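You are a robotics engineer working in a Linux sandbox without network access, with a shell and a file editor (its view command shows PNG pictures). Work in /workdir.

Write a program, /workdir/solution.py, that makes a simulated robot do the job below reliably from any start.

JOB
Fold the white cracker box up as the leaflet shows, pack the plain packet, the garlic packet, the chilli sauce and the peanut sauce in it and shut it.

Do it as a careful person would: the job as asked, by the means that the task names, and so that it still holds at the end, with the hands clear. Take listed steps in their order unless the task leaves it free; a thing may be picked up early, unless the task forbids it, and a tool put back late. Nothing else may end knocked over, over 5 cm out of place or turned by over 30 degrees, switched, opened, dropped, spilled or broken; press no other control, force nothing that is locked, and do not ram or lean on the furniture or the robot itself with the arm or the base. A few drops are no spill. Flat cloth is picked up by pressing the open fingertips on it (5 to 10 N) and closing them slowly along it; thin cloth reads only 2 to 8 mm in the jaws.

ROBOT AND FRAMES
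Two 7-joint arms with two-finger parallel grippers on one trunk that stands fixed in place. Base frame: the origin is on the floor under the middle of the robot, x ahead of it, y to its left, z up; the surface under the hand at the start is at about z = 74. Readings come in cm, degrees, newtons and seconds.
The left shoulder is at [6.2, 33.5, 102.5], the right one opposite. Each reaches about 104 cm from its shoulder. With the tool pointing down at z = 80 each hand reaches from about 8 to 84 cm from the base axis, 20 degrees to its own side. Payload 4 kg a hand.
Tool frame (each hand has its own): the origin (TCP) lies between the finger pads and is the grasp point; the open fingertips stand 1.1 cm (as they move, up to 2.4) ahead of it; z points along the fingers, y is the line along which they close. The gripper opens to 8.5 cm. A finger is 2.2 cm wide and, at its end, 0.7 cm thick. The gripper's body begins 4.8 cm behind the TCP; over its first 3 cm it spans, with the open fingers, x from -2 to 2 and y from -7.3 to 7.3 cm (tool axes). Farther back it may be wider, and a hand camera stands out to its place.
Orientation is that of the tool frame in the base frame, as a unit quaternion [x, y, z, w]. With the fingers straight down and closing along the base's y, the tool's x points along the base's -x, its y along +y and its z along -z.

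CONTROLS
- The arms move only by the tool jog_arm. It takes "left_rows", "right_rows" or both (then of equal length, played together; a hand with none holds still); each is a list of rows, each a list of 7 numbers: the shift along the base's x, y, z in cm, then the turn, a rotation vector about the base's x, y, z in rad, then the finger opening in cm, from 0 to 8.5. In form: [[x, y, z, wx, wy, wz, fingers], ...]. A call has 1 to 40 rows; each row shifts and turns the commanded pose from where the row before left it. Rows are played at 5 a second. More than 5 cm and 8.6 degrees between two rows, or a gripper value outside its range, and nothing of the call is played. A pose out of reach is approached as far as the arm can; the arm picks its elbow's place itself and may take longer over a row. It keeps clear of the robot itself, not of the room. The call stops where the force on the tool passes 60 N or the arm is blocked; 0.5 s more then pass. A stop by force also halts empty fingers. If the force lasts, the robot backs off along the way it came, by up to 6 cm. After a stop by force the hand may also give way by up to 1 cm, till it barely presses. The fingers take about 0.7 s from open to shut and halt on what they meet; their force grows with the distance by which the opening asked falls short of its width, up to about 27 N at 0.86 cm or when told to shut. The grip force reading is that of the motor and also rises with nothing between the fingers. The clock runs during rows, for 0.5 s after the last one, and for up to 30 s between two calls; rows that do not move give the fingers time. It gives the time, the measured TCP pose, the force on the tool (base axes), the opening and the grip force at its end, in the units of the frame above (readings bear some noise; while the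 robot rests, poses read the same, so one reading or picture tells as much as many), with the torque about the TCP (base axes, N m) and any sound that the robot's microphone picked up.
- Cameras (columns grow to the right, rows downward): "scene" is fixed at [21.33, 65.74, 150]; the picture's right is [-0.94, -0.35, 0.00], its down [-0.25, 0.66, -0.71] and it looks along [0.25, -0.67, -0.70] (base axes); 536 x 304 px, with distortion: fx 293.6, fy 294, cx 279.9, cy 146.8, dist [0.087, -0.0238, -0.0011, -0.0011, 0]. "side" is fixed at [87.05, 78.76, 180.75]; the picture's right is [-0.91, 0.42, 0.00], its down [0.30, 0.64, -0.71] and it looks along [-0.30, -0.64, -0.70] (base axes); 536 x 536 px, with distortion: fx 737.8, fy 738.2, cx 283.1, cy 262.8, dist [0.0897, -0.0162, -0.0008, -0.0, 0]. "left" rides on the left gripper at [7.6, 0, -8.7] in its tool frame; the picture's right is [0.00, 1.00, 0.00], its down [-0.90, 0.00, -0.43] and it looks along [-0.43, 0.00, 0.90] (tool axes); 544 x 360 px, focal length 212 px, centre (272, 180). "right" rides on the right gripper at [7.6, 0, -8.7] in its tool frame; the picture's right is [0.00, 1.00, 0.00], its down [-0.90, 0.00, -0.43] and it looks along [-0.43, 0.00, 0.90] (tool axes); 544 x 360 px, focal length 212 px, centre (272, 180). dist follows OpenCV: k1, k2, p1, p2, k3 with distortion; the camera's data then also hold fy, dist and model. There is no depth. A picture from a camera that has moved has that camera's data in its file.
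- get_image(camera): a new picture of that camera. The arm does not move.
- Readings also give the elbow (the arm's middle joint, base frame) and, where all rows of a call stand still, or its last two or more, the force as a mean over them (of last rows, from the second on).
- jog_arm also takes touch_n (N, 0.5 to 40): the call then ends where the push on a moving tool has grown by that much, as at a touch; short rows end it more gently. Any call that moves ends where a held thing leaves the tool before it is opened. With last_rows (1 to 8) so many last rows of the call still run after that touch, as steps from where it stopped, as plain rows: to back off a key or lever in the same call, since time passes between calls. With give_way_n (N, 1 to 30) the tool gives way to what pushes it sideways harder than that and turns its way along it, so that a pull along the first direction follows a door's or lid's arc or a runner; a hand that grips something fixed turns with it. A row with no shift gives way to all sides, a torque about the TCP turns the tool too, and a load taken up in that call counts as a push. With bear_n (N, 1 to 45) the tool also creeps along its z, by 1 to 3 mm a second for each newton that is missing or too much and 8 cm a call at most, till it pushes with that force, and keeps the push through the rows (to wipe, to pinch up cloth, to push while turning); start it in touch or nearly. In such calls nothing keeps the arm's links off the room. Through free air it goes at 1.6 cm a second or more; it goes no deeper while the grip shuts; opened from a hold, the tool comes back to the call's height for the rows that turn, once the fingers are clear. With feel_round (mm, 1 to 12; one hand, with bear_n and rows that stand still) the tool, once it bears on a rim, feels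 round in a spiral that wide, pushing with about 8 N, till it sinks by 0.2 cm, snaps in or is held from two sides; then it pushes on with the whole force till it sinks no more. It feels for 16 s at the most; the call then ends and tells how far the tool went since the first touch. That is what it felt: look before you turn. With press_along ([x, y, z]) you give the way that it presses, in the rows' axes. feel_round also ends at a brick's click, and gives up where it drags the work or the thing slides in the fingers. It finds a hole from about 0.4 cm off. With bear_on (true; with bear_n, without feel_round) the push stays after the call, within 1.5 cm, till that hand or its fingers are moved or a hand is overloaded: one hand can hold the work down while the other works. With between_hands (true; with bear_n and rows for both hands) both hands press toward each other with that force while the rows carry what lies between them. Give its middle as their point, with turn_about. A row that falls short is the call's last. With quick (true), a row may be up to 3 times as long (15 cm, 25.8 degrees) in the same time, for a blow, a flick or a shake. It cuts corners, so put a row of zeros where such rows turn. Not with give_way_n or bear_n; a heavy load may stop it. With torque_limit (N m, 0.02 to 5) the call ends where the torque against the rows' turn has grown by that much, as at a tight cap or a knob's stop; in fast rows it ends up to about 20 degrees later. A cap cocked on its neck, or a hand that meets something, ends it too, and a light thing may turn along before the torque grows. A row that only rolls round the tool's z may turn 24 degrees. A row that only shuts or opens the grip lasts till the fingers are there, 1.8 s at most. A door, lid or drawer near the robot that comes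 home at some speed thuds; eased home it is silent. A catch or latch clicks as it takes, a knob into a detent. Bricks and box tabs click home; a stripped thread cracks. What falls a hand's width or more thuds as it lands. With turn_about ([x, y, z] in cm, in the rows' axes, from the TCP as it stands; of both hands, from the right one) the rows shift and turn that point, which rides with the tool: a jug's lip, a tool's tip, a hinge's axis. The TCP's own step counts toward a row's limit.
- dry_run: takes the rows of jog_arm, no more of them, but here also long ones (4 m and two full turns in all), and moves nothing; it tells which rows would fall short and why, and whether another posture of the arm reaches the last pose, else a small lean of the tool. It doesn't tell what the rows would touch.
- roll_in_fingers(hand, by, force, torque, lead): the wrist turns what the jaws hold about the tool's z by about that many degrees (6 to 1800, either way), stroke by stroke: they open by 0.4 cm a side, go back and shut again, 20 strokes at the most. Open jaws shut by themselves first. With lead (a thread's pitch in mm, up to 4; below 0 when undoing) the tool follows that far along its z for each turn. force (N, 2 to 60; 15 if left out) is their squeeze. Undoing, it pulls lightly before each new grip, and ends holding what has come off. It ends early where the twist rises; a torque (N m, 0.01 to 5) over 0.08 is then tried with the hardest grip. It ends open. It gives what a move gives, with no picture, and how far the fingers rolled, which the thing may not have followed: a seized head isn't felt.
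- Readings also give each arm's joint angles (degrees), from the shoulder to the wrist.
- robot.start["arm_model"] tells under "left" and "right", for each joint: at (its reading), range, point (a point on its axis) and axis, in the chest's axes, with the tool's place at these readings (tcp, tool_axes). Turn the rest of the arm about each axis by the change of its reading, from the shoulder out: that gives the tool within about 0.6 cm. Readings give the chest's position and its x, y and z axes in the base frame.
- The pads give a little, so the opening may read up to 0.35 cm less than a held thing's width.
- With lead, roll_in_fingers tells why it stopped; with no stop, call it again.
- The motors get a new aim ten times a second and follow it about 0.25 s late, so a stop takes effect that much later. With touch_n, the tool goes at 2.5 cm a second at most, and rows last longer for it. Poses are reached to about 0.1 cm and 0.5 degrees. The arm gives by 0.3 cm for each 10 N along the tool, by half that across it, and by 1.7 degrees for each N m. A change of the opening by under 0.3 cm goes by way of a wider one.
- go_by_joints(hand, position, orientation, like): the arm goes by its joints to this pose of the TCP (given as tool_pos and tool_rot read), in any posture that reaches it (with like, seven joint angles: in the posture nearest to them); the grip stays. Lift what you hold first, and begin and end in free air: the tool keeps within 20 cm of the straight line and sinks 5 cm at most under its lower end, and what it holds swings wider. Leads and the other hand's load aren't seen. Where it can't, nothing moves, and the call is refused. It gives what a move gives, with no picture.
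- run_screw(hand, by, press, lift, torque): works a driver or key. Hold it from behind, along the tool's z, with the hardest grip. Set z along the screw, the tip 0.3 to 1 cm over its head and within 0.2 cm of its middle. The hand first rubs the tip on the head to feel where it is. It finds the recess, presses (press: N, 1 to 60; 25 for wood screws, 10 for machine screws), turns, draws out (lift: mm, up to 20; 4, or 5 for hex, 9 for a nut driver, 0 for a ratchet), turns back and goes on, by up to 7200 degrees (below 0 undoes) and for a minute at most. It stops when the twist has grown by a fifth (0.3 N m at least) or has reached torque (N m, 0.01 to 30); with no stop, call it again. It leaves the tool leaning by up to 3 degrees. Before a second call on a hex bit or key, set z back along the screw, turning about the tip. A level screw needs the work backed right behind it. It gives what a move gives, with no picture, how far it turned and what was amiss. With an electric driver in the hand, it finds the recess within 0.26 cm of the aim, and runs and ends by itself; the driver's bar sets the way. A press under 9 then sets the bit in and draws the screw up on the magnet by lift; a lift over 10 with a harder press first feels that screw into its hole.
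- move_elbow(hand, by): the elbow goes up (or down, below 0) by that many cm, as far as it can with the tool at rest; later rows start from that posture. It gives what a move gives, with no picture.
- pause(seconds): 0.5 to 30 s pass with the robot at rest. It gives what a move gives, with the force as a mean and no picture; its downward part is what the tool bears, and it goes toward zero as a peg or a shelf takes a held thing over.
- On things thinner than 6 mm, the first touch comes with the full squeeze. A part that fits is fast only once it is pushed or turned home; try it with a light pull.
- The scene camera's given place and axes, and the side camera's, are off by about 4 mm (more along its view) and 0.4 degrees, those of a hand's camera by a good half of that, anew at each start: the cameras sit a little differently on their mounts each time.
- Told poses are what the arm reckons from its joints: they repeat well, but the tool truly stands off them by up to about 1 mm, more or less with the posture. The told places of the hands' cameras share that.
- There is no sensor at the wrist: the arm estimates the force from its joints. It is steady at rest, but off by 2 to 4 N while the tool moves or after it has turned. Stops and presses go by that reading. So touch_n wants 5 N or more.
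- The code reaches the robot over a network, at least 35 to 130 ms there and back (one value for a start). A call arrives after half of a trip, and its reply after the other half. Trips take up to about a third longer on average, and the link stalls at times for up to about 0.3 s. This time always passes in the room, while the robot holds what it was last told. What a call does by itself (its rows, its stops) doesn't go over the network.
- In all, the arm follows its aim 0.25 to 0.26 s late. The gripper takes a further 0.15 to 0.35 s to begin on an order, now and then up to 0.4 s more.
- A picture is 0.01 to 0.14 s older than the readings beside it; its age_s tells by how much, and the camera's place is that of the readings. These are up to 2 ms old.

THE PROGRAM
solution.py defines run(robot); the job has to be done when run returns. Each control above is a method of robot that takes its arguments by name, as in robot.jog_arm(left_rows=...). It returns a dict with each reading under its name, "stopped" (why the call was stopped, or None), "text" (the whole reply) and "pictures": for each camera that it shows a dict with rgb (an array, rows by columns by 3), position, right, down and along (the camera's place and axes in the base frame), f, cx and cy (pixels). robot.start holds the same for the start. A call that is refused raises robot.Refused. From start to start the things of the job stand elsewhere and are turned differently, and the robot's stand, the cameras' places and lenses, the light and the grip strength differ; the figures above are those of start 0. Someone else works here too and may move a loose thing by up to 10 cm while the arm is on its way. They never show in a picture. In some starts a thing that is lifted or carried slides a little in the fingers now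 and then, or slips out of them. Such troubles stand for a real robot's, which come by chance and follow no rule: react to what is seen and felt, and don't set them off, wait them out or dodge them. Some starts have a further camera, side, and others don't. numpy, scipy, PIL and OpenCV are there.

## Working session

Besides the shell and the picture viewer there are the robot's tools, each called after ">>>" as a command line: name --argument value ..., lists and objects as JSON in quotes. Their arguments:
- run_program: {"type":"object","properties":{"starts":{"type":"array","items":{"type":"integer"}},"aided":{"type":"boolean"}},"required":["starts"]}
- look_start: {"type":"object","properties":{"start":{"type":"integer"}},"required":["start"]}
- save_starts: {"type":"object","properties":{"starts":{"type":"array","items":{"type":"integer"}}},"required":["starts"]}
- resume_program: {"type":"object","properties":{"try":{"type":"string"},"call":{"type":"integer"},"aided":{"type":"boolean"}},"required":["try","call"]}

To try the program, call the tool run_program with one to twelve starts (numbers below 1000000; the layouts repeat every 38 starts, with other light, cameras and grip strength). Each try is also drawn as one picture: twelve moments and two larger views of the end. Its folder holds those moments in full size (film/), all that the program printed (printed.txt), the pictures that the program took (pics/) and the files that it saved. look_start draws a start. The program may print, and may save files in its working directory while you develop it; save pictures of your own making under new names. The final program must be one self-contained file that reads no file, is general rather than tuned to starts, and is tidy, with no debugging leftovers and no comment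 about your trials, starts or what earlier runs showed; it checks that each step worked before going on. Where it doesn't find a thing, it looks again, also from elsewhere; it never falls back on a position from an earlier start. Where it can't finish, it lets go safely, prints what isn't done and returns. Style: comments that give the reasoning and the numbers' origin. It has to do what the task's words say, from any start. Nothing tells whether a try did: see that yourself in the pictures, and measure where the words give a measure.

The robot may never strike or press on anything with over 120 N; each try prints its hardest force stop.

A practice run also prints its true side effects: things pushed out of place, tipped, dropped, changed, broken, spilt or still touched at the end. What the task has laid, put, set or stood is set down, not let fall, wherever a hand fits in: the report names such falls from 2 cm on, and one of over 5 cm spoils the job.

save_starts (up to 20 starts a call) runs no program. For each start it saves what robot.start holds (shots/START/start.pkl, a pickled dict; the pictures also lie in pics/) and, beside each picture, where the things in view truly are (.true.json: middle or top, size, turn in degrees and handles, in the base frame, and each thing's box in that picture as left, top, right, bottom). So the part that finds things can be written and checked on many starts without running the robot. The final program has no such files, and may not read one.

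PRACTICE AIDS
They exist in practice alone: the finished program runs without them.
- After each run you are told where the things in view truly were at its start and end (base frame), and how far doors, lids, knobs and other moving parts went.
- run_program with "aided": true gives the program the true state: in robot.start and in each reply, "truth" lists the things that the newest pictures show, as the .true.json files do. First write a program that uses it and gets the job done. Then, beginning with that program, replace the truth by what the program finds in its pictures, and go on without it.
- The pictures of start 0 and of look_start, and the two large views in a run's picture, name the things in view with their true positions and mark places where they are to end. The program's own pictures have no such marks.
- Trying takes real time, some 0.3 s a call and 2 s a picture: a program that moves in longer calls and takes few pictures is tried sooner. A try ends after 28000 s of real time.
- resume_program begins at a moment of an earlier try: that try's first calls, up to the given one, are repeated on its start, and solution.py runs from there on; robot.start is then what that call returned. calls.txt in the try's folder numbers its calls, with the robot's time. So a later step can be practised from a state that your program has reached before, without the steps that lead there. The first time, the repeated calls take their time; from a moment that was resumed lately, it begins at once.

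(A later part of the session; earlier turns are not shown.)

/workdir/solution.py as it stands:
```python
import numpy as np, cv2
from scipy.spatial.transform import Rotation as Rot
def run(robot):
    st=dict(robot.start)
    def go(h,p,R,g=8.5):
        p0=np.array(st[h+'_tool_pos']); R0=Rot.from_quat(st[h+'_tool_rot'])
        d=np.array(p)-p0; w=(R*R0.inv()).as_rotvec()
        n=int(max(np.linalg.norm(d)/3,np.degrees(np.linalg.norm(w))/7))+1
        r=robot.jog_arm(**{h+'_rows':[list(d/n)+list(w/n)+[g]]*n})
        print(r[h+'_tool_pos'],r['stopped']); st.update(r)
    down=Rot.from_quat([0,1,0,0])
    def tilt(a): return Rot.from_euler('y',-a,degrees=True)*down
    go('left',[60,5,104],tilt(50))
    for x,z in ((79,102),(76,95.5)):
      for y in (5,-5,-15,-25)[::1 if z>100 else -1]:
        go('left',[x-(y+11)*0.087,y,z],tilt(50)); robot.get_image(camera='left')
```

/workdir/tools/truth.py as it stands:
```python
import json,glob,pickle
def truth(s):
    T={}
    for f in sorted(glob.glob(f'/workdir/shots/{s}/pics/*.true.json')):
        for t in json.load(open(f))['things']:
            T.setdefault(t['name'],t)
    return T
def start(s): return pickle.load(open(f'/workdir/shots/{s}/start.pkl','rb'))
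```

View /workdir/view/a.png

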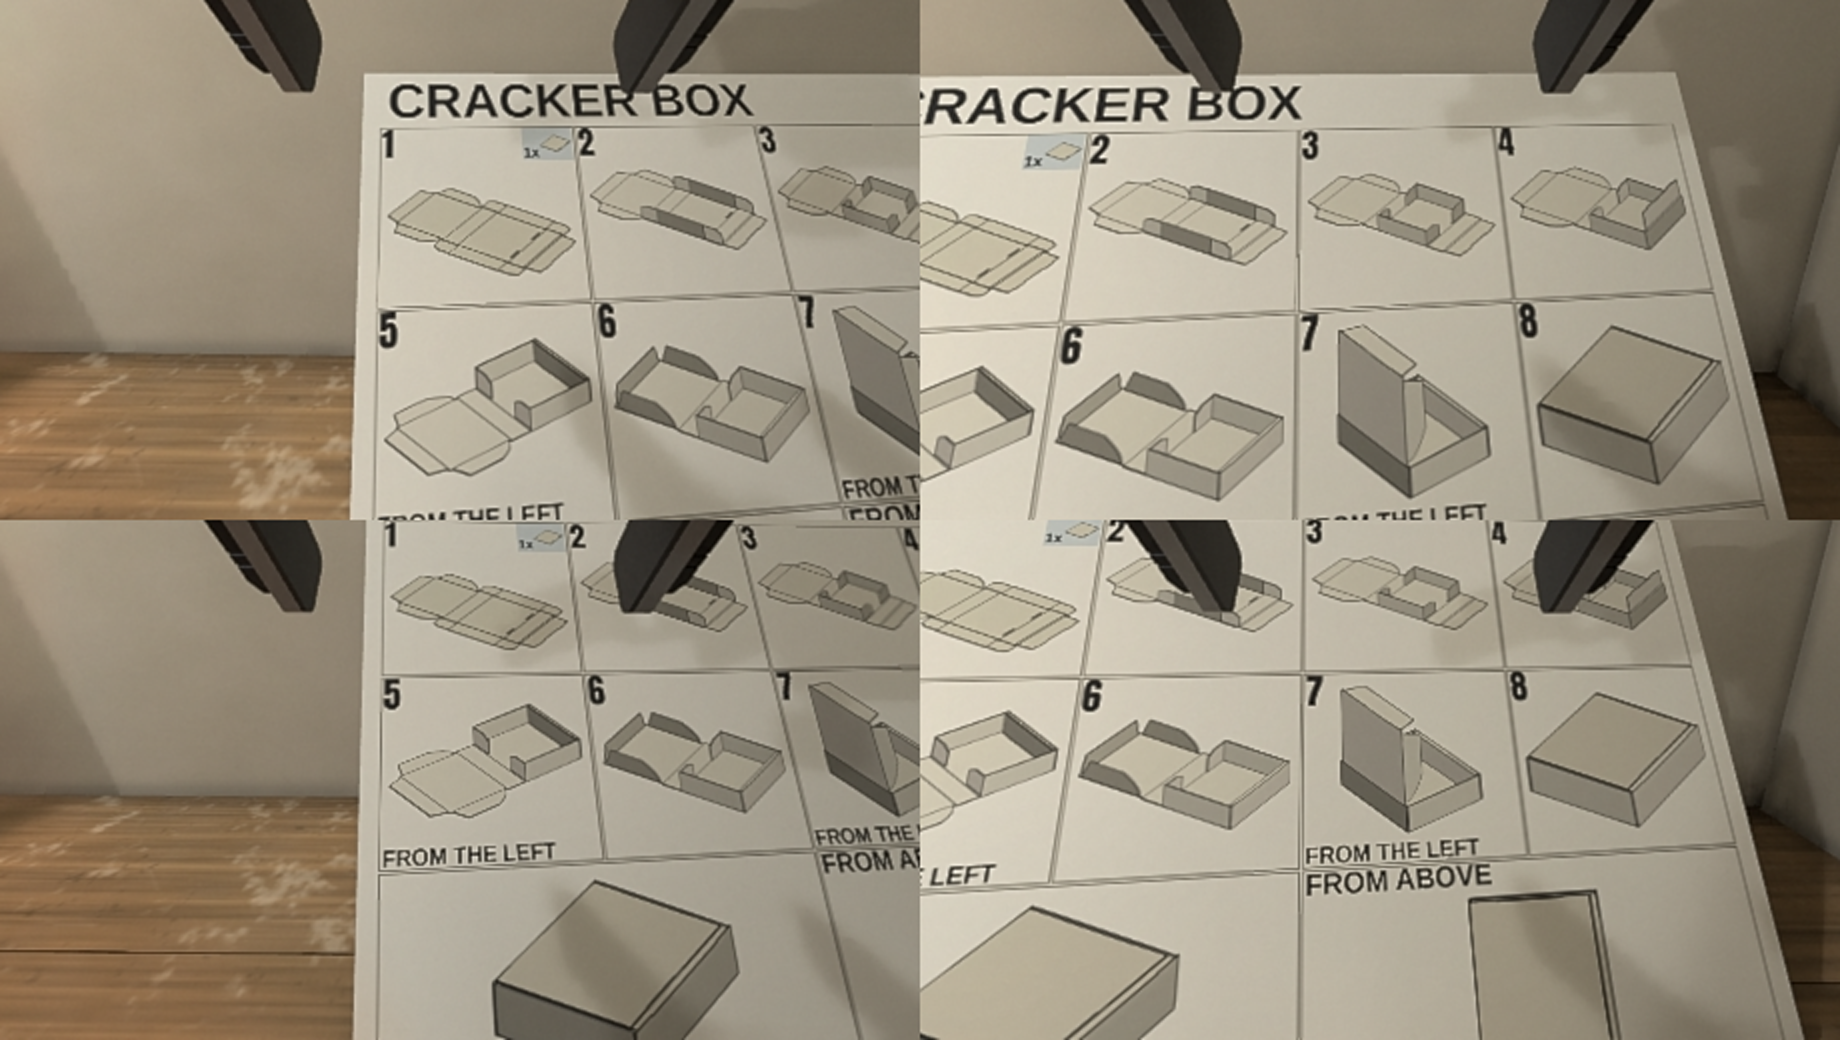

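```bash
cd /workdir; python3 -c "import mujoco" 2>&1; mkdir -p dev
cat > dev/lib.py <<'E'
import numpy as np, cv2
from scipy.spatial.transform import Rotation as Rot, Slerp
np.set_printoptions(precision=2, suppress=True, linewidth=200)
A=lambda *a: np.array(a,float)
def unit(v): v=np.asarray(v,float); return v/np.linalg.norm(v)
def frame(z,x=None,y=None):
    z=unit(z)
    if x is not None:
        x=np.asarray(x,float); x=unit(x-z*(x@z)); y=np.cross(z,x)
    else:
        y=np.asarray(y,float); y=unit(y-z*(y@z)); x=np.cross(y,z)
    return Rot.from_matrix(np.column_stack([x,y,z]))
def rot(ax,deg): return Rot.from_rotvec(unit(ax)*np.radians(deg))
def ahead(g):
    return float(np.interp(g,[0,2,4,6,7.5,8.5],[2.4,2.35,2.18,1.85,1.45,1.1]))
SHORT={'left side':'LS','right side':'RS','left front ear':'LFE','right front ear':'RFE','left back ear':'LBE','right back ear':'RBE','front wall':'FW','wall top':'WT','inner wall':'IW','back wall':'BW','lid':'LID','left lid wing':'LW','right lid wing':'RW','lid flap':'FL'}
class Bot:
    def __init__(s,robot):
        s.r=robot; s.st=dict(robot.start); s.cmd={}; s.T={}
        for h in('left','right'): s.sync(h); 
        s.g={h:min(8.5,max(0,s.st[h+'_opening'])) for h in('left','right')}
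        for h in s.g:
            if s.g[h]<0.15: s.g[h]=0
        s.take(robot.start)
    def pos(s,h): return np.array(s.st[h+'_tool_pos'],float)
    def ori(s,h): return Rot.from_quat(s.st[h+'_tool_rot'])
    def force(s,h): return np.array(s.st[h+'_wrist_force'],float)
    def sync(s,h): s.cmd[h]=(s.pos(h),s.ori(h))
    def take(s,r):
        s.st.update(r)
        if r.get('truth'):
            tr=r['truth']; tr=tr['things'] if isinstance(tr,dict) else tr
            s.Tnew={t['name'].replace('white cracker box ',''):t for t in tr}; s.T.update(s.Tnew)
        return r
    def boxframe(s):
        b=s.T['white cracker box']; s.c=A(b['centre'][0],b['centre'][1],74.0)
        if 'left side' in s.T and 'right side' in s.T and 0:
            d=np.array(s.T['right side']['pivot'])-s.T['left side']['pivot']; yaw=np.degrees(np.arctan2(d[1],d[0]))
        else: yaw=b['yaw']
        s.B=rot([0,0,1],yaw)
    def W(s,p): return s.c+s.B.apply(p)
    def toB(s,p): return s.B.inv().apply(np.asarray(p)-s.c)
    def tip(s,h): return s.toB(s.pos(h)+s.ori(h).apply([0,0,ahead(s.st[h+'_opening'])]))
    def P(s,tip,R,g=0,off=(0,0,0)):
        """pose in box frame of fingertip point -> world TCP pose"""
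        Rw=s.B*R
        return (s.W(tip)-Rw.apply(A(0,0,ahead(g))+off),Rw,g)
    def rows(s,h,way,step,turn):
        p,R=s.cmd[h]; g=s.g[h]; out=[]
        for (q,Q,f) in way:
            d=q-p; w=(Q*R.inv()).as_rotvec()
            n=max(1,int(np.ceil(max(np.linalg.norm(d)/step,np.degrees(np.linalg.norm(w))/turn)-1e-6)))
            for i in range(n): out.append([*(d/n),*(w/n),float(np.clip(g+(f-g)*(i+1)/n,0,8.5))])
            p,R,g=q,Q,f
        return out
    def go(s,step=3.0,turn=7.5,still=0,left=None,right=None,**kw):
        ways={h:(w if isinstance(w,list) else [w]) for h,w in(('left',left),('right',right)) if w is not None}
        rows={h:s.rows(h,w,step,turn) for h,w in ways.items()}
        n=max(map(len,rows.values()))+still
        for h in rows: rows[h]+= [[0]*6+[rows[h][-1][6]]]*(n-len(rows[h]))
        for i in range(0,n,40):
            r=s.take(s.r.jog_arm(**{h+'_rows':[list(map(float,x)) for x in v[i:i+40]] for h,v in rows.items()},**kw))
            if r['stopped']: break
        for h,w in ways.items():
            s.g[h]=w[-1][2]
            if r['stopped'] or kw: s.sync(h)
            else:
                s.cmd[h]=w[-1][:2]
                e=np.linalg.norm(s.pos(h)-w[-1][0]); a=np.degrees((s.ori(h)*w[-1][1].inv()).magnitude())
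                if e>1.2 or a>5: print('  !short',h,round(e,1),round(a,1),r['text'][:0]); s.sync(h)
        if r['stopped']: print('  stopped:',r['stopped'][:150])
        return r
    def shift(s,h,d,g=None,**kw):
        p,R=s.cmd[h]; return s.go(**{h:(p+s.B.apply(d),R,s.g[h] if g is None else g)},**kw)
    def pic(s,c): return s.take(s.r.get_image(camera=c))['pictures'][c]
    def log(s,tag,cam=None):
        if cam: s.pic(cam)
        t=s.Tnew if hasattr(s,'Tnew') else {}
        b=t.get('white cracker box')
        print(f"[{tag}] t={s.st['time']}",' '.join(f"{h[0].upper()}{s.tip(h)}F{s.B.inv().apply(s.force(h)).round(0)}g{s.st[h+'_opening']:.2f}" for h in('left','right')),
          '\n      ',' '.join(f"{v}={t[k]['now']:.0f}" for k,v in SHORT.items() if k in t), (f"box{s.toB(b['centre'])} yaw{b['yaw']} tilt{b['tilt']}" if b else ''))
E
cat > mk <<'E'
#!/bin/bash
cd /workdir; cat dev/lib.py "${@/#/dev/}" > solution.py; python3 -m py_compile solution.py
E
chmod +x mk
cat > dev/e01.py <<'E'
def run(robot):
    b=Bot(robot); b.boxframe(); b.log('start')
    RL=frame([0.3,-0.5,-1],x=[0,1,0])
    RR=frame([0,0,-1],x=[0,-1,0])
    b.go(left=b.P([-3,4,12],RL),right=b.P([17,-6,12],RR))
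    b.go(left=b.P([-3,4,1.5],RL),right=b.P([15.8,-5,1.5],RR)); b.log('above')
    b.shift('left',[0,0,-2],touch_n=6,step=0.2); b.log('L touch')
    b.shift('left',[0,0,-0.3],still=3); b.log('L press')
    b.shift('left',[0,0,0],still=3); b.log('L again')
    b.shift('right',[0,0,-2],touch_n=6,step=0.2); b.log('R touch')
    b.shift('right',[0,0,0],still=3); b.log('R again')
    for i in range(4):
        b.shift('right',[0,0,0.05],still=3); b.log('R up')
        if b.force('right')[2]<3: break
    for i in range(8):
        b.shift('right',[-0.15,0,0],still=3); b.log('R in')
        if b.B.inv().apply(b.force('right'))[0]>6: break
    b.log('pressed','side')
    p0=b.toB(b.cmd['right'][0]); L=4.85
    def arc(a0,a1):
        return [(b.W(p0+A(L*(np.cos(t)-1),0,L*np.sin(t))),b.cmd['right'][1],0) for t in np.radians(np.arange(a0+5,a1+1,5))]
    for a in (0,15,30,45):
        b.go(right=arc(a,a+15)); b.log(f'arc{a+15}','side')
    print(b.st['text'])
    b.shift('right',[5,0,0]); b.log('released','side')
E
./mk e01.py
```

```text
(no output)
```

>>> run_program --starts '[0]' --aided true

```text
start 0: the program ran to its end; ended at 35 s after 27 calls; force stops 0; side effects: order box is still touched; picture: runs/006_start0/film.png
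truly, at the start (base frame, cm): white cracker box middle [42.6, 1.0, 74.1], turned 7.0 degrees; plain packet middle [37.1, -39.3, 75.7], turned -35.0 degrees; white cracker box inside top [42.6, 1.2, 74.3], turned 7.0 degrees; garlic packet middle [51.4, -29.9, 75.7], turned 180.0 degrees; chilli sauce middle [38.8, -28.4, 75.7], turned 44.0 degrees; peanut sauce middle [59.7, -17.4, 75.7], turned 169.0 degrees; white cracker box left side middle [30.6, -0.6, 74.1], turned to -0.0 degrees (shut 90.0, open 0.0); white cracker box back wall middle [41.2, 11.5, 74.1], turned to -0.0 degrees (shut 90.0, open 0.0); white cracker box left back ear middle [29.3, 9.9, 74.1], turned to 0.0 degrees (shut 90.0, open 0.0); white cracker box front wall middle [44.0, -9.5, 74.1], turned to -0.0 degrees (shut 90.0, open 0.0); white cracker box left front ear middle [32.0, -11.2, 74.1], turned to -0.0 degrees (shut 90.0, open 0.0); white cracker box wall top middle [44.3, -12.2, 74.1], turned to -0.0 degrees (shut 90.0, open 0.0); white cracker box right side middle [54.6, 2.5, 74.1], turned to 0.0 degrees (shut 90.0, open 0.0); white cracker box lid middle [39.9, 21.4, 74.1], turned to -0.0 degrees (shut 90.0, open 0.0); white cracker box right back ear middle [53.2, 13.0, 74.1], turned to 0.0 degrees (shut 90.0, open 0.0); white cracker box left lid wing middle [28.9, 20.3, 74.1], turned to 0.0 degrees (shut 90.0, open 0.0)
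truly, at the end (base frame, cm): white cracker box middle [42.1, 0.9, 74.1], turned 6.0 degrees; plain packet middle [37.1, -39.3, 75.7], turned -35.0 degrees; white cracker box inside top [42.1, 1.1, 74.3], turned 6.0 degrees; garlic packet middle [51.4, -29.9, 75.7], turned 180.0 degrees; chilli sauce middle [38.8, -28.4, 75.7], turned 44.0 degrees; peanut sauce middle [59.7, -17.4, 75.7], turned 169.0 degrees; white cracker box back wall middle [41.0, 11.5, 74.1], turned to 0.0 degrees (shut 90.0, open 0.0); white cracker box right side middle [54.1, 2.2, 74.2], turned to 0.9 degrees (shut 90.0, open 0.0); white cracker box right front ear middle [55.2, -8.5, 74.2], turned to 0.0 degrees (shut 90.0, open 0.0); white cracker box left side middle [30.1, -0.3, 74.2], turned to 0.0 degrees (shut 90.0, open 0.0); white cracker box left back ear middle [29.1, 10.1, 74.2], turned to 0.0 degrees (shut 90.0, open 0.0); white cracker box lid middle [40.0, 21.5, 74.1], turned to -0.0 degrees (shut 90.0, open 0.0); white cracker box front wall middle [43.2, -9.6, 74.2], turned to 0.0 degrees (shut 90.0, open 0.0); white cracker box right back ear middle [53.0, 12.7, 74.2], turned to 0.0 degrees (shut 90.0, open 0.0); white cracker box left lid wing middle [29.0, 20.6, 74.1], turned to 0.0 degrees (shut 90.0, open 0.0); white cracker box left front ear middle [31.3, -11.0, 74.2], turned to -0.0 degrees (shut 90.0, open 0.0)
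truly, parts that move: white cracker box left side turns from 90 (shut) to 0 (open) degrees: -0 at the start, -0 to -0 on the way, 0 at the end; white cracker box back wall turns from 90 (shut) to 0 (open) degrees: -0 at the start, -0 to -0 on the way, 0 at the end; white cracker box left back ear turns from 90 (shut) to 0 (open) degrees: 0 at the start, 0 to 0 on the way, 0 at the end; white cracker box front wall turns from 90 (shut) to 0 (open) degrees: -0 at the start, -0 to -0 on the way, 0 at the end; white cracker box left front ear turns from 90 (shut) to 0 (open) degrees: -0 at the start, -0 to -0 on the way, -0 at the end; white cracker box wall top turns from 90 (shut) to 0 (open) degrees: -0 at the start, -0 to -0 on the way, -0 at the end; white cracker box right side turns from 90 (shut) to 0 (open) degrees: 0 at the start, 0 to 0.9 on the way, 0.9 at the end; white cracker box lid turns from 90 (shut) to 0 (open) degrees: -0 at the start, -0 to -0 on the way, -0 at the end
4  0.84]F[-1. -0.  2.]g0.00 R[15.38 -5.09 -0.01]F[ 0. -1. -1.]g0.00 
       LS=0 RS=0 RFE=-0 LBE=0 RBE=0 FW=0 WT=-0 BW=0 LID=-0 LW=0 box[0.  0.  0.1] yaw7.0 tilt0
[R in] t=20.8 L[-3.02  4.04  0.84]F[-1.  0.  2.]g0.00 R[15.19 -5.12  0.01]F[-0. -0. -0.]g0.00 
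       LS=0 RS=0 RFE=-0 LBE=0 RBE=0 FW=0 WT=-0 BW=0 LID=-0 LW=0 box[0.  0.  0.1] yaw7.0 tilt0
[R in] t=22.3 L[-3.02  4.04  0.84]F[-1.  0.  2.]g0.00 R[15.1  -5.16 -0.01]F[ 1. -1. -1.]g0.00 
       LS=0 RS=0 RFE=-0 LBE=0 RBE=0 FW=0 WT=-0 BW=0 LID=-0 LW=0 box[0.  0.  0.1] yaw7.0 tilt0
[R in] t=23.7 L[-3.07  4.06  0.84]F[-2.  0.  1.]g0.00 R[14.97 -5.16  0.03]F[ 4. -1. -1.]g0.00 
       LS=0 RS=0 RFE=-0 LBE=0 RBE=0 FW=0 WT=-0 BW=0 LID=-0 LW=0 box[-0.1   0.01  0.1 ] yaw7.0 tilt0
[R in] t=25.1 L[-3.04  4.05  0.84]F[-3.  0.  1.]g0.00 R[14.76 -5.11  0.01]F[ 2. -1. -1.]g0.00 
       LS=0 RS=0 RFE=0 LBE=0 RBE=0 FW=0 WT=-0 BW=0 LID=-0 LW=0 box[-0.2   0.02  0.1 ] yaw7.0 tilt0
[R in] t=26.6 L[-3.05  4.06  0.84]F[-2.  1.  1.]g0.00 R[14.62 -5.14  0.03]F[ 3. -1. -1.]g0.00 
       LS=0 RS=0 RFE=0 LBE=0 RBE=0 FW=0 WT=-0 BW=0 LID=-0 LW=0 box[-0.3   0.04  0.1 ] yaw7.0 tilt0
[R in] t=28.0 L[-3.05  4.05  0.84]F[-2.  1.  2.]g0.00 R[14.51 -5.16  0.04]F[ 4. -1. -0.]g0.00 
       LS=0 RS=0 RFE=0 LBE=0 RBE=0 FW=0 WT=-0 BW=0 LID=-0 LW=0 box[-0.4   0.05  0.1 ] yaw6.0 tilt0
[pressed] t=28.0 L[-3.05  4.05  0.84]F[-2.  1.  2.]g0.00 R[14.51 -5.16  0.04]F[ 4. -1. -0.]g0.00 
       LS=0 RS=0 RFE=0 LBE=0 RBE=0 FW=0 WT=-0 BW=0 LID=-0 LW=0 box[-0.4   0.05  0.1 ] yaw6.0 tilt0
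[arc15] t=29.3 L[-3.05  4.03  0.84]F[-2.  1.  1.]g0.00 R[14.3  -5.11  1.31]F[ 1. -0. -1.]g0.00 
       LS=0 RS=1 RFE=0 LBE=0 RBE=0 FW=0 WT=-0 BW=0 LID=-0 LW=0 box[-0.51 -0.04  0.1 ] yaw6.0 tilt0
[arc30] t=30.7 L[-3.04  4.03  0.84]F[-2.  0.  1.]g0.00 R[13.75 -5.19  2.4 ]F[ 1. -0. -1.]g0.00 
       LS=0 RS=1 RFE=0 LBE=0 RBE=0 FW=0 WT=-0 BW=0 LID=-0 LW=0 box[-0.51 -0.04  0.1 ] yaw6.0 tilt0
[arc45] t=32.0 L[-3.04  4.03  0.84]F[-1.  0.  1.]g0.00 R[13.07 -5.17  3.49]F[ 1.  1. -1.]g0.00 
       LS=0 RS=1 RFE=0 LBE=0 RBE=0 FW=0 WT=-0 BW=0 LID=-0 LW=0 box[-0.51 -0.04  0.1 ] yaw6.0 tilt0
[arc60] t=33.4 L[-3.04  4.03  0.84]F[-1.  0.  1.]g0.00 R[12.03 -5.2   4.25]F[ 0.  0. -2.]g0.00 
       LS=0 RS=1 RFE=0 LBE=0 RBE=0 FW=0 WT=-0 BW=0 LID=-0 LW=0 box[-0.51 -0.04  0.1 ] yaw6.0 tilt0
taken
[released] t=34.5 L[-3.04  4.03  0.84]F[-1.  0.  0.]g0.00 R[16.96 -5.2   4.19]F[-1. -0. -0.]g0.00 
       LS=0 RS=1 LFE=-0 RFE=0 LBE=0 RBE=0 FW=0 BW=0 LID=-0 LW=0 box[-0.51 -0.04  0.1 ] yaw6.0 tilt0
```

```bash
cd /workdir; cat $(ls -d runs/* | tail -1)/printed.txt | head -60
```

```text
[start] t=0.0 L[-4.78  3.01 27.46]F[0. 0. 0.]g8.52 R[-17.38 -34.38  32.12]F[0. 0. 0.]g8.52 
       LS=-0 RS=0 LFE=-0 LBE=0 RBE=0 FW=-0 WT=-0 BW=-0 LID=-0 LW=0 box[0.  0.  0.1] yaw7.0 tilt0
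[above] t=6.0 L[-2.91  4.09  1.56]F[2. 0. 3.]g0.00 R[15.63 -5.12  1.45]F[2. 0. 2.]g0.00 
       LS=-0 RS=0 RFE=-0 LBE=0 RBE=0 FW=-0 WT=-0 BW=-0 LID=-0 LW=0 box[0.  0.  0.1] yaw7.0 tilt0
  stopped: stopped in row 7 (left hand): the force on the tool changed by as much as was asked; the commanded pose now lies on the row's line, as far along as th
[L touch] t=8.0 L[-3.01  4.07  0.83]F[-1. -1.  2.]g0.00 R[15.64 -5.14  1.48]F[1. 1. 2.]g0.00 
       LS=0 RS=0 RFE=-0 LBE=0 RBE=0 FW=-0 WT=-0 BW=0 LID=-0 LW=0 box[0.  0.  0.1] yaw7.0 tilt0
[L press] t=9.4 L[-3.01  4.04  0.78]F[-1.  1.  7.]g0.00 R[15.64 -5.14  1.48]F[1. 1. 1.]g0.00 
       LS=0 RS=0 RFE=-0 LBE=0 RBE=0 FW=-0 WT=-0 BW=0 LID=-0 LW=0 box[0.  0.  0.1] yaw7.0 tilt0
[L again] t=10.9 L[-3.01  4.04  0.78]F[-1.  1.  7.]g0.00 R[15.64 -5.14  1.48]F[1. 1. 1.]g0.00 
       LS=0 RS=0 RFE=-0 LBE=0 RBE=0 FW=-0 WT=-0 BW=0 LID=-0 LW=0 box[0.  0.  0.1] yaw7.0 tilt0
  stopped: stopped in row 10 (right hand): the force on the tool changed by as much as was asked; the commanded pose now lies on the row's line, as far along as 
[R touch] t=13.8 L[-3.02  4.04  0.84]F[-1. -0.  2.]g0.00 R[15.64 -5.11 -0.02]F[-0.  0.  1.]g0.00 
       LS=0 RS=0 RFE=-0 LBE=0 RBE=0 FW=0 WT=-0 BW=0 LID=-0 LW=0 box[0.  0.  0.1] yaw7.0 tilt0
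[R again] t=15.2 L[-3.02  4.04  0.84]F[-1. -0.  1.]g0.00 R[15.66 -5.1  -0.02]F[0. 1. 0.]g0.00 
       LS=0 RS=0 RFE=-0 LBE=0 RBE=0 FW=0 WT=-0 BW=0 LID=-0 LW=0 box[0.  0.  0.1] yaw7.0 tilt0
[R up] t=16.6 L[-3.02  4.04  0.84]F[-1. -0.  2.]g0.00 R[15.66 -5.1  -0.02]F[1. 0. 0.]g0.00 
       LS=0 RS=0 RFE=-0 LBE=0 RBE=0 FW=0 WT=-0 BW=0 LID=-0 LW=0 box[0.  0.  0.1] yaw7.0 tilt0
[R in] t=18.0 L[-3.02  4.04  0.84]F[-1. -0.  1.]g0.00 R[15.59 -5.11 -0.01]F[ 1.  0. -1.]g0.00 
       LS=0 RS=0 RFE=-0 LBE=0 RBE=0 FW=0 WT=-0 BW=0 LID=-0 LW=0 box[0.  0.  0.1] yaw7.0 tilt0
[R in] t=19.4 L[-3.02  4.04  0.84]F[-1. -0.  2.]g0.00 R[15.38 -5.09 -0.01]F[ 0. -1. -1.]g0.00 
       LS=0 RS=0 RFE=-0 LBE=0 RBE=0 FW=0 WT=-0 BW=0 LID=-0 LW=0 box[0.  0.  0.1] yaw7.0 tilt0
[R in] t=20.8 L[-3.02  4.04  0.84]F[-1.  0.  2.]g0.00 R[15.19 -5.12  0.01]F[-0. -0. -0.]g0.00 
       LS=0 RS=0 RFE=-0 LBE=0 RBE=0 FW=0 WT=-0 BW=0 LID=-0 LW=0 box[0.  0.  0.1] yaw7.0 tilt0
[R in] t=22.3 L[-3.02  4.04  0.84]F[-1.  0.  2.]g0.00 R[15.1  -5.16 -0.01]F[ 1. -1. -1.]g0.00 
       LS=0 RS=0 RFE=-0 LBE=0 RBE=0 FW=0 WT=-0 BW=0 LID=-0 LW=0 box[0.  0.  0.1] yaw7.0 tilt0
[R in] t=23.7 L[-3.07  4.06  0.84]F[-2.  0.  1.]g0.00 R[14.97 -5.16  0.03]F[ 4. -1. -1.]g0.00 
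       LS=0 RS=0 RFE=-0 LBE=0 RBE=0 FW=0 WT=-0 BW=0 LID=-0 LW=0 box[-0.1   0.01  0.1 ] yaw7.0 tilt0
[R in] t=25.1 L[-3.04  4.05  0.84]F[-3.  0.  1.]g0.00 R[14.76 -5.11  0.01]F[ 2. -1. -1.]g0.00 
       LS=0 RS=0 RFE=0 LBE=0 RBE=0 FW=0 WT=-0 BW=0 LID=-0 LW=0 box[-0.2   0.02  0.1 ] yaw7.0 tilt0
[R in] t=26.6 L[-3.05  4.06  0.84]F[-2.  1.  1.]g0.00 R[14.62 -5.14  0.03]F[ 3. -1. -1.]g0.00 
       LS=0 RS=0 RFE=0 LBE=0 RBE=0 FW=0 WT=-0 BW=0 LID=-0 LW=0 box[-0.3   0.04  0.1 ] yaw7.0 tilt0
[R in] t=28.0 L[-3.05  4.05  0.84]F[-2.  1.  2.]g0.00 R[14.51 -5.16  0.04]F[ 4. -1. -0.]g0.00 
       LS=0 RS=0 RFE=0 LBE=0 RBE=0 FW=0 WT=-0 BW=0 LID=-0 LW=0 box[-0.4   0.05  0.1 ] yaw6.0 tilt0
[pressed] t=28.0 L[-3.05  4.05  0.84]F[-2.  1.  2.]g0.00 R[14.51 -5.16  0.04]F[ 4. -1. -0.]g0.00 
       LS=0 RS=0 RFE=0 LBE=0 RBE=0 FW=0 WT=-0 BW=0 LID=-0 LW=0 box[-0.4   0.05  0.1 ] yaw6.0 tilt0
[arc15] t=29.3 L[-3.05  4.03  0.84]F[-2.  1.  1.]g0.00 R[14.3  -5.11  1.31]F[ 1. -0. -1.]g0.00 
       LS=0 RS=1 RFE=0 LBE=0 RBE=0 FW=0 WT=-0 BW=0 LID=-0 LW=0 box[-0.51 -0.04  0.1 ] yaw6.0 tilt0
[arc30] t=30.7 L[-3.04  4.03  0.84]F[-2.  0.  1.]g0.00 R[13.75 -5.19  2.4 ]F[ 1. -0. -1.]g0.00 
       LS=0 RS=1 RFE=0 LBE=0 RBE=0 FW=0 WT=-0 BW=0 LID=-0 LW=0 box[-0.51 -0.04  0.1 ] yaw6.0 tilt0
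[arc45] t=32.0 L[-3.04  4.03  0.84]F[-1.  0.  1.]g0.00 R[13.07 -5.17  3.49]F[ 1.  1. -1.]g0.00 
       LS=0 RS=1 RFE=0 LBE=0 RBE=0 FW=0 WT=-0 BW=0 LID=-0 LW=0 box[-0.51 -0.04  0.1 ] yaw6.0 tilt0
[arc60] t=33.4 L[-3.04  4.03  0.84]F[-1.  0.  1.]g0.00 R[12.03 -5.2   4.25]F[ 0.  0. -2.]g0.00 
       LS=0 RS=1 RFE=0 LBE=0 RBE=0 FW=0 WT=-0 BW=0 LID=-0 LW=0 box[-0.51 -0.04  0.1 ] yaw6.0 tilt0
taken
[released] t=34.5 L[-3.04  4.03  0.84]F[-1.  0.  0.]g0.00 R[16.96 -5.2   4.19]F[-1. -0. -0.]g0.00 
       LS=0 RS=1 LFE=-0 RFE=0 LBE=0 RBE=0 FW=0 BW=0 LID=-0 LW=0 box[-0.51 -0.04  0.1 ] yaw6.0 tilt0
```

```bash
cd /workdir; python3 - <<'E'
s=open('dev/lib.py').read()
s=s.replace("A=lambda","_LOG=open('log.txt','w')\ndef print(*a): _LOG.write(' '.join(map(str,a))+'\\n'); _LOG.flush()\nA=lambda",1)
s=s.replace("r['stopped'][:150]","r['stopped'][:90]")
s=s.replace("""f"{h[0].upper()}{s.tip(h)}F{s.B.inv().apply(s.force(h)).round(0)}g{s.st[h+'_opening']:.2f}\"""","""f"{h[0].upper()}({','.join(f'{v:.2f}' for v in s.tip(h))}) F({','.join(str(int(round(v))) for v in s.B.inv().apply(s.force(h)))}) g{s.st[h+'_opening']:.1f}\"""")
s=s.replace("""'\\n      ',' '.join(f"{v}={t[k]['now']:.0f}" for k,v in SHORT.items() if k in t), (f"box{s.toB(b['centre'])} yaw{b['yaw']} tilt{b['tilt']}" if b else ''))""",
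"""'|',' '.join(f"{v}={t[k]['now']:.0f}" for k,v in SHORT.items() if k in t and abs(t[k]['now'])>0.4), (f"box({','.join(f'{v:.1f}' for v in s.toB(b['centre']))}) y{b['yaw']:.0f} t{b['tilt']}" if b else ''))""")
s=s.replace("t={s.st['time']}\"","\"")
open('dev/lib.py','w').write(s)
E
cat > lg <<'E'
#!/bin/bash
cd /workdir; d=$(ls -d runs/* | tail -1); echo $d; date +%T; cat $(find $d -name log.txt)
E
chmod +x lg
cat > dev/e01.py <<'E'
def run(robot):
    b=Bot(robot); b.boxframe(); b.log('start')
    RL=frame([0.3,-0.5,-1],x=[0,1,0])
    RR=frame([0,0,-1],x=[0,-1,0])
    b.go(left=b.P([-3,4,12],RL),right=b.P([17,-4,12],RR))
    b.go(left=b.P([-3,4,1.5],RL),right=b.P([15.6,-2,1.0],RR)); b.log('above')
    b.shift('right',[0,0,-2],touch_n=6,step=0.2); b.log('R touch')
    b.shift('left',[0,0,0],still=5,bear_n=20,press_along=[0,0,-1],bear_on=True); b.log('L bear')
    b.shift('right',[0,0,0],still=5,bear_n=7,press_along=list(b.B.apply([-1,0,0]))); b.log('R bear','side')
    p0=b.toB(b.cmd['right'][0]); L=4.85
    def arc(a0,a1):
        return [(b.W(p0+A(L*(np.cos(t)-1),0,L*np.sin(t))),b.cmd['right'][1],0) for t in np.radians(np.arange(a0+3,a1+1,3))]
    p0[0]-=0.1
    for a in (0,15,30,45):
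        b.go(right=arc(a,a+15)); b.log(f'arc{a+15}')
    b.pic('side')
    b.shift('right',[5,0,0]); b.log('released','side')
    b.r.pause(seconds=5); b.log('later','side')
E
./mk e01.py
```

```text
(no output)
```

>>> run_program --starts '[0]' --aided true

```text
start 0: the program ran to its end; ended at 26 s after 15 calls; force stops 0; side effects: order box is still touched; picture: runs/007_start0/film.png
truly, at the start (base frame, cm): white cracker box middle [42.6, 1.0, 74.1], turned 7.0 degrees; plain packet middle [37.1, -39.3, 75.7], turned -35.0 degrees; white cracker box inside top [42.6, 1.2, 74.3], turned 7.0 degrees; garlic packet middle [51.4, -29.9, 75.7], turned 180.0 degrees; chilli sauce middle [38.8, -28.4, 75.7], turned 44.0 degrees; peanut sauce middle [59.7, -17.4, 75.7], turned 169.0 degrees; white cracker box left side middle [30.6, -0.6, 74.1], turned to -0.0 degrees (shut 90.0, open 0.0); white cracker box back wall middle [41.2, 11.5, 74.1], turned to -0.0 degrees (shut 90.0, open 0.0); white cracker box left back ear middle [29.3, 9.9, 74.1], turned to 0.0 degrees (shut 90.0, open 0.0); white cracker box front wall middle [44.0, -9.5, 74.1], turned to -0.0 degrees (shut 90.0, open 0.0); white cracker box left front ear middle [32.0, -11.2, 74.1], turned to -0.0 degrees (shut 90.0, open 0.0); white cracker box wall top middle [44.3, -12.2, 74.1], turned to -0.0 degrees (shut 90.0, open 0.0); white cracker box right side middle [54.6, 2.5, 74.1], turned to 0.0 degrees (shut 90.0, open 0.0); white cracker box lid middle [39.9, 21.4, 74.1], turned to -0.0 degrees (shut 90.0, open 0.0); white cracker box right back ear middle [53.2, 13.0, 74.1], turned to 0.0 degrees (shut 90.0, open 0.0); white cracker box left lid wing middle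 [28.9, 20.3, 74.1], turned to 0.0 degrees (shut 90.0, open 0.0)
truly, at the end (base frame, cm): white cracker box middle [42.5, 0.9, 74.1], turned 7.0 degrees; plain packet middle [37.1, -39.3, 75.7], turned -35.0 degrees; white cracker box inside top [42.5, 1.1, 74.3], turned 7.0 degrees; garlic packet middle [51.4, -29.9, 75.7], turned 180.0 degrees; chilli sauce middle [38.8, -28.4, 75.7], turned 44.0 degrees; peanut sauce middle [59.7, -17.4, 75.7], turned 169.0 degrees; white cracker box back wall middle [41.3, 11.4, 74.1], turned to 0.1 degrees (shut 90.0, open 0.0); white cracker box right side middle [54.5, 2.3, 74.2], turned to 0.0 degrees (shut 90.0, open 0.0); white cracker box left side middle [30.6, -0.6, 74.2], turned to 0.1 degrees (shut 90.0, open 0.0); white cracker box left back ear middle [29.3, 9.9, 74.2], turned to 0.1 degrees (shut 90.0, open 0.0); white cracker box right front ear middle [55.8, -8.3, 74.2], turned to -0.0 degrees (shut 90.0, open 0.0); white cracker box right back ear middle [53.2, 12.8, 74.1], turned to 0.1 degrees (shut 90.0, open 0.0); white cracker box lid middle [40.0, 21.4, 74.2], turned to -0.1 degrees (shut 90.0, open 0.0); white cracker box front wall middle [43.8, -9.6, 74.2], turned to -0.0 degrees (shut 90.0, open 0.0); white cracker box left lid wing middle [29.0, 20.3, 74.2], turned to 0.0 degrees (shut 90.0, open 0.0); white cracker box left front ear middle [31.9, -11.2, 74.2], turned to -0.0 degrees (shut 90.0, open 0.0)
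truly, parts that move: white cracker box left side turns from 90 (shut) to 0 (open) degrees: -0 at the start, -0 to 0.1 on the way, 0.1 at the end; white cracker box back wall turns from 90 (shut) to 0 (open) degrees: -0 at the start, -0 to 0.1 on the way, 0.1 at the end; white cracker box left back ear turns from 90 (shut) to 0 (open) degrees: 0 at the start, 0 to 0.1 on the way, 0.1 at the end; white cracker box front wall turns from 90 (shut) to 0 (open) degrees: -0 at the start, -0 to -0 on the way, -0 at the end; white cracker box left front ear turns from 90 (shut) to 0 (open) degrees: -0 at the start, -0 to -0 on the way, -0 at the end; white cracker box wall top turns from 90 (shut) to 0 (open) degrees: -0 at the start, -0 to -0 on the way, -0 at the end; white cracker box right side turns from 90 (shut) to 0 (open) degrees: 0 at the start, 0 to 0.6 on the way, 0 at the end; white cracker box lid turns from 90 (shut) to 0 (open) degrees: -0 at the start, -0.1 to -0 on the way, -0.1 at the end
```

```bash
/workdir/lg
```

```text
runs/007_start0
00:28:26
[start]  L(-4.78,3.01,27.46) F(0,0,0) g8.5 R(-17.38,-34.38,32.12) F(0,0,0) g8.5 |  box(0.0,0.0,0.1) y7 t0
[above]  L(-2.93,4.08,1.60) F(2,0,3) g0.0 R(15.55,-2.02,0.95) F(1,0,1) g0.0 |  box(0.0,0.0,0.1) y7 t0
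  stopped: stopped in row 7 (right hand): the force on the tool changed by as much as was asked; the 
[R touch]  L(-2.97,4.08,1.61) F(2,0,3) g0.0 R(15.57,-2.08,-0.01) F(-2,-1,3) g0.0 |  box(0.0,0.0,0.1) y7 t0
[L bear]  L(-2.97,4.05,0.76) F(-1,4,20) g0.0 R(15.58,-2.06,0.00) F(-1,-1,2) g0.0 |  box(0.0,0.0,0.1) y7 t0
[R bear]  L(-2.99,4.04,0.76) F(-1,3,20) g0.0 R(14.96,-2.10,0.04) F(6,1,0) g0.0 | RS=1 box(0.0,0.0,0.1) y7 t0
[arc15]  L(-3.02,3.99,0.75) F(-1,3,20) g0.0 R(14.28,-2.03,1.23) F(1,-1,0) g0.0 |  box(-0.1,-0.1,0.1) y7 t0
[arc30]  L(-3.02,3.99,0.75) F(-1,3,20) g0.0 R(13.82,-2.01,2.38) F(-1,-1,0) g0.0 |  box(-0.1,-0.1,0.1) y7 t0
[arc45]  L(-3.02,3.99,0.75) F(-1,2,20) g0.0 R(13.09,-2.04,3.42) F(0,0,0) g0.0 |  box(-0.1,-0.1,0.1) y7 t0
[arc60]  L(-3.01,3.99,0.75) F(-1,2,19) g0.0 R(12.12,-2.04,4.21) F(0,-1,0) g0.0 |  box(-0.1,-0.1,0.1) y7 t0
[released]  L(-3.01,3.99,0.74) F(-1,2,20) g0.0 R(17.01,-2.09,4.11) F(-1,-1,0) g0.0 |  box(-0.1,-0.1,0.1) y7 t0
[later]  L(-3.01,3.99,0.74) F(-1,2,20) g0.0 R(17.01,-2.09,4.11) F(-1,-1,0) g0.0 |  box(-0.1,-0.1,0.1) y7 t0
```

```bash
cd /workdir; cat > dev/e01.py <<'E'
def run(robot):
    b=Bot(robot); b.boxframe(); b.log('start')
    RL=frame([0.3,-0.5,-1],x=[0,1,0])
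    RR=frame([0,0,-1],x=[0,-1,0])
    b.go(left=b.P([-3,4,12],RL),right=b.P([17,-4,12],RR))
    b.go(left=b.P([-3,4,1.5],RL),right=b.P([15.6,-2,1.0],RR)); b.log('above')
    b.shift('left',[0,0,0],still=5,bear_n=25,press_along=[0,0,-1],bear_on=True); b.log('L bear')
    for name,R,x0,F in (('yface',RR,15.6,6),('xface',frame([0,0,-1],x=[1,0,0]),16.1,6),('xface',frame([0,0,-1],x=[1,0,0]),16.1,11)):
        b.go(right=[b.P([x0,-2,2],R),b.P([x0,-2,0.5],R)])
        b.shift('right',[0,0,0],still=3,bear_n=4,press_along=[0,0,-1]); b.log(name+' down')
        b.shift('right',[0,0,0],still=5,bear_n=F,press_along=list(b.B.apply([-1,0,0]))); b.log(' bear','right')
        for i in range(6):
            b.shift('right',[0,0,0.1],step=0.05,still=2); b.log(' up')
        b.pic('right')
        b.shift('right',[1,0,0])
E
./mk e01.py
```

```text
(no output)
```

>>> run_program --starts '[0]' --aided true

```text
start 0: the program ran to its end; ended at 54 s after 39 calls; force stops 0; side effects: order box is still touched; picture: runs/008_start0/film.png
truly, at the start (base frame, cm): white cracker box middle [42.6, 1.0, 74.1], turned 7.0 degrees; plain packet middle [37.1, -39.3, 75.7], turned -35.0 degrees; white cracker box inside top [42.6, 1.2, 74.3], turned 7.0 degrees; garlic packet middle [51.4, -29.9, 75.7], turned 180.0 degrees; chilli sauce middle [38.8, -28.4, 75.7], turned 44.0 degrees; peanut sauce middle [59.7, -17.4, 75.7], turned 169.0 degrees; white cracker box left side middle [30.6, -0.6, 74.1], turned to -0.0 degrees (shut 90.0, open 0.0); white cracker box back wall middle [41.2, 11.5, 74.1], turned to -0.0 degrees (shut 90.0, open 0.0); white cracker box left back ear middle [29.3, 9.9, 74.1], turned to 0.0 degrees (shut 90.0, open 0.0); white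 cracker box front wall middle [44.0, -9.5, 74.1], turned to -0.0 degrees (shut 90.0, open 0.0); white cracker box left front ear middle [32.0, -11.2, 74.1], turned to -0.0 degrees (shut 90.0, open 0.0); white cracker box wall top middle [44.3, -12.2, 74.1], turned to -0.0 degrees (shut 90.0, open 0.0); white cracker box right side middle [54.6, 2.5, 74.1], turned to 0.0 degrees (shut 90.0, open 0.0); white cracker box lid middle [39.9, 21.4, 74.1], turned to -0.0 degrees (shut 90.0, open 0.0); white cracker box right back ear middle [53.2, 13.0, 74.1], turned to 0.0 degrees (shut 90.0, open 0.0); white cracker box left lid wing middle [28.9, 20.3, 74.1], turned to 0.0 degrees (shut 90.0, open 0.0)
truly, at the end (base frame, cm): white cracker box middle [42.5, 0.8, 74.1], turned 7.0 degrees; plain packet middle [37.1, -39.3, 75.7], turned -35.0 degrees; white cracker box inside top [42.5, 1.0, 74.3], turned 7.0 degrees; garlic packet middle [51.4, -29.9, 75.7], turned 180.0 degrees; chilli sauce middle [38.8, -28.4, 75.7], turned 44.0 degrees; peanut sauce middle [59.7, -17.4, 75.7], turned 169.0 degrees; white cracker box right side middle [54.5, 2.3, 74.2], turned to 0.7 degrees (shut 90.0, open 0.0); white cracker box back wall middle [41.3, 11.3, 74.1], turned to 0.1 degrees (shut 90.0, open 0.0); white cracker box right front ear middle [55.8, -8.4, 74.2], turned to -0.0 degrees (shut 90.0, open 0.0); white cracker box left side middle [30.6, -0.6, 74.2], turned to 0.2 degrees (shut 90.0, open 0.0); white cracker box left back ear middle [29.3, 9.8, 74.2], turned to 0.1 degrees (shut 90.0, open 0.0); white cracker box right back ear middle [53.3, 12.7, 74.2], turned to 0.1 degrees (shut 90.0, open 0.0); white cracker box lid middle [40.1, 21.3, 74.2], turned to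 -0.1 degrees (shut 90.0, open 0.0); white cracker box front wall middle [43.8, -9.7, 74.2], turned to -0.0 degrees (shut 90.0, open 0.0); white cracker box left lid wing middle [29.1, 20.3, 74.2], turned to 0.0 degrees (shut 90.0, open 0.0); white cracker box left front ear middle [31.9, -11.3, 74.2], turned to -0.0 degrees (shut 90.0, open 0.0)
truly, parts that move: white cracker box left side turns from 90 (shut) to 0 (open) degrees: -0 at the start, -0 to 0.2 on the way, 0.2 at the end; white cracker box back wall turns from 90 (shut) to 0 (open) degrees: -0 at the start, -0 to 0.1 on the way, 0.1 at the end; white cracker box left back ear turns from 90 (shut) to 0 (open) degrees: 0 at the start, 0 to 0.1 on the way, 0.1 at the end; white cracker box front wall turns from 90 (shut) to 0 (open) degrees: -0 at the start, -0 to -0 on the way, -0 at the end; white cracker box left front ear turns from 90 (shut) to 0 (open) degrees: -0 at the start, -0 to -0 on the way, -0 at the end; white cracker box wall top turns from 90 (shut) to 0 (open) degrees: -0 at the start, -0 to -0 on the way, -0 at the end; white cracker box right side turns from 90 (shut) to 0 (open) degrees: 0 at the start, 0 to 6.2 on the way, 0.7 at the end; white cracker box lid turns from 90 (shut) to 0 (open) degrees: -0 at the start, -0.1 to -0 on the way, -0.1 at the end
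```

```bash
/workdir/lg | sed 's/ L(.*g0.0 R/ R/'
```

```text
runs/008_start0
00:30:26
[start]  L(-4.78,3.01,27.46) F(0,0,0) g8.5 R(-17.38,-34.38,32.12) F(0,0,0) g8.5 |  box(0.0,0.0,0.1) y7 t0
[above]  R(15.53,-2.00,0.94) F(2,0,2) g0.0 |  box(0.0,0.0,0.1) y7 t0
[L bear]  R(15.49,-2.03,0.98) F(2,2,1) g0.0 |  box(0.0,0.0,0.1) y7 t0
[yface down]  R(15.53,-1.98,0.09) F(2,2,2) g0.0 |  box(0.0,0.0,0.1) y7 t0
[ bear]  R(14.96,-1.99,0.17) F(3,1,2) g0.0 |  box(0.0,0.0,0.1) y7 t0
[ up]  R(14.93,-2.01,0.22) F(4,1,3) g0.0 |  box(0.0,0.0,0.1) y7 t0
[ up]  R(14.89,-2.00,0.26) F(3,0,1) g0.0 |  box(0.0,0.0,0.1) y7 t0
[ up]  R(14.82,-1.97,0.38) F(2,2,1) g0.0 |  box(0.0,0.0,0.1) y7 t0
[ up]  R(14.82,-1.97,0.37) F(2,1,1) g0.0 |  box(0.0,0.0,0.1) y7 t0
[ up]  R(14.89,-1.94,0.57) F(1,1,0) g0.0 |  box(0.0,0.0,0.1) y7 t0
[ up]  R(14.90,-1.95,0.68) F(2,1,0) g0.0 |  box(0.0,0.0,0.1) y7 t0
[xface down]  R(16.06,-1.96,0.14) F(2,2,2) g0.0 |  box(0.0,0.0,0.1) y7 t0
[ bear]  R(15.53,-1.98,0.22) F(5,3,1) g0.0 | RS=1 box(0.0,0.0,0.1) y7 t0
[ up]  R(15.52,-1.99,0.25) F(5,3,0) g0.0 | RS=1 box(0.0,0.0,0.1) y7 t0
[ up]  R(15.53,-2.00,0.38) F(5,2,1) g0.0 | RS=3 box(0.0,0.0,0.1) y7 t0
[ up]  R(15.53,-2.01,0.43) F(4,2,1) g0.0 | RS=2 box(-0.0,-0.1,0.1) y7 t0
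[ up]  R(15.54,-2.01,0.56) F(5,2,0) g0.0 | RS=4 box(-0.0,-0.1,0.1) y7 t0
[ up]  R(15.50,-2.03,0.63) F(5,3,-1) g0.0 | RS=4 box(-0.0,-0.1,0.1) y7 t0
[ up]  R(15.50,-2.04,0.64) F(5,3,-1) g0.0 | RS=4 box(-0.0,-0.1,0.1) y7 t0
[xface down]  R(15.98,-2.12,-0.02) F(2,2,3) g0.0 | RS=1 box(-0.0,-0.1,0.1) y7 t0
[ bear]  R(15.52,-2.14,0.01) F(9,1,1) g0.0 | RS=1 box(-0.0,-0.1,0.1) y7 t0
[ up]  R(15.48,-2.19,0.05) F(11,0,1) g0.0 | RS=2 box(-0.0,-0.1,0.1) y7 t0
[ up]  R(15.45,-2.22,0.10) F(10,0,1) g0.0 | RS=2 box(-0.0,-0.1,0.1) y7 t0
[ up]  R(15.43,-2.27,0.16) F(9,0,0) g0.0 | RS=3 box(-0.0,-0.2,0.1) y7 t0
[ up]  R(15.42,-2.23,0.27) F(9,-1,-1) g0.0 | RS=4 box(-0.0,-0.2,0.1) y7 t0
[ up]  R(15.42,-2.27,0.39) F(10,0,-1) g0.0 | RS=5 box(-0.1,-0.2,0.1) y7 t0
[ up]  R(15.40,-2.28,0.44) F(10,-1,-1) g0.0 | RS=6 box(-0.1,-0.2,0.1) y7 t0
```

```bash
cd /workdir; cat > dev/e01.py <<'E'
def run(robot):
    b=Bot(robot); b.boxframe(); b.log('start')
    RL=frame([0.4,-0.5,-1],x=[0,1,0])
    R=frame([0,0,-1],x=[1,0,0])
    b.go(left=b.P([-4,4,12],RL),right=b.P([17,-4,12],R))
    b.go(left=b.P([-4,4,1.5],RL),right=b.P([16.1,-2,0.6],R)); b.log('above')
    b.shift('left',[0,0,0],still=5,bear_n=25,press_along=[0,0,-1],bear_on=True); b.log('L bear')
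    b.shift('right',[0,0,0],still=3,bear_n=6,press_along=[0,0,-1]); b.log(' down')
    b.shift('right',[0,0,0],still=5,bear_n=10,press_along=list(b.B.apply([-1,0,0]))); b.log(' bear')
    p0=b.toB(b.cmd['right'][0]); L=4.85
    def arc(a0,a1):
        return [(b.W(p0+A(L*(np.cos(t)-1),0,L*np.sin(t))),b.cmd['right'][1],0) for t in np.radians(np.arange(a0+3,a1+1,3))]
    for a in (0,15,30,45):
        b.go(right=arc(a,a+15)); b.log(f'arc{a+15}')
    b.sync('right')
    b.shift('right',[3,0,0],step=0.5); b.log('released','side')
    def corner(t,r): return b.P([9.65+1.1+0.15+r*np.cos(np.radians(t)),-2,0.1+r*np.sin(np.radians(t))],R)
    b.go(right=b.P([16.5,-2,0.4],R)); b.log('low')
    for top in (90,110,130,150,165,165):
        b.go(right=[b.P([14,-2,0.6],R),corner(90,3.6)]+[corner(t,3.6) for t in range(95,top+1,5)],step=0.7); b.log(f'fold {top}')
        b.go(right=[corner(t,3.6) for t in range(top,89,-5)]+[b.P([16.5,-2,2],R)],step=0.7); b.log('   released')
        b.r.pause(seconds=10); b.log('   later','side')
E
./mk e01.py
```

```text
(no output)
```

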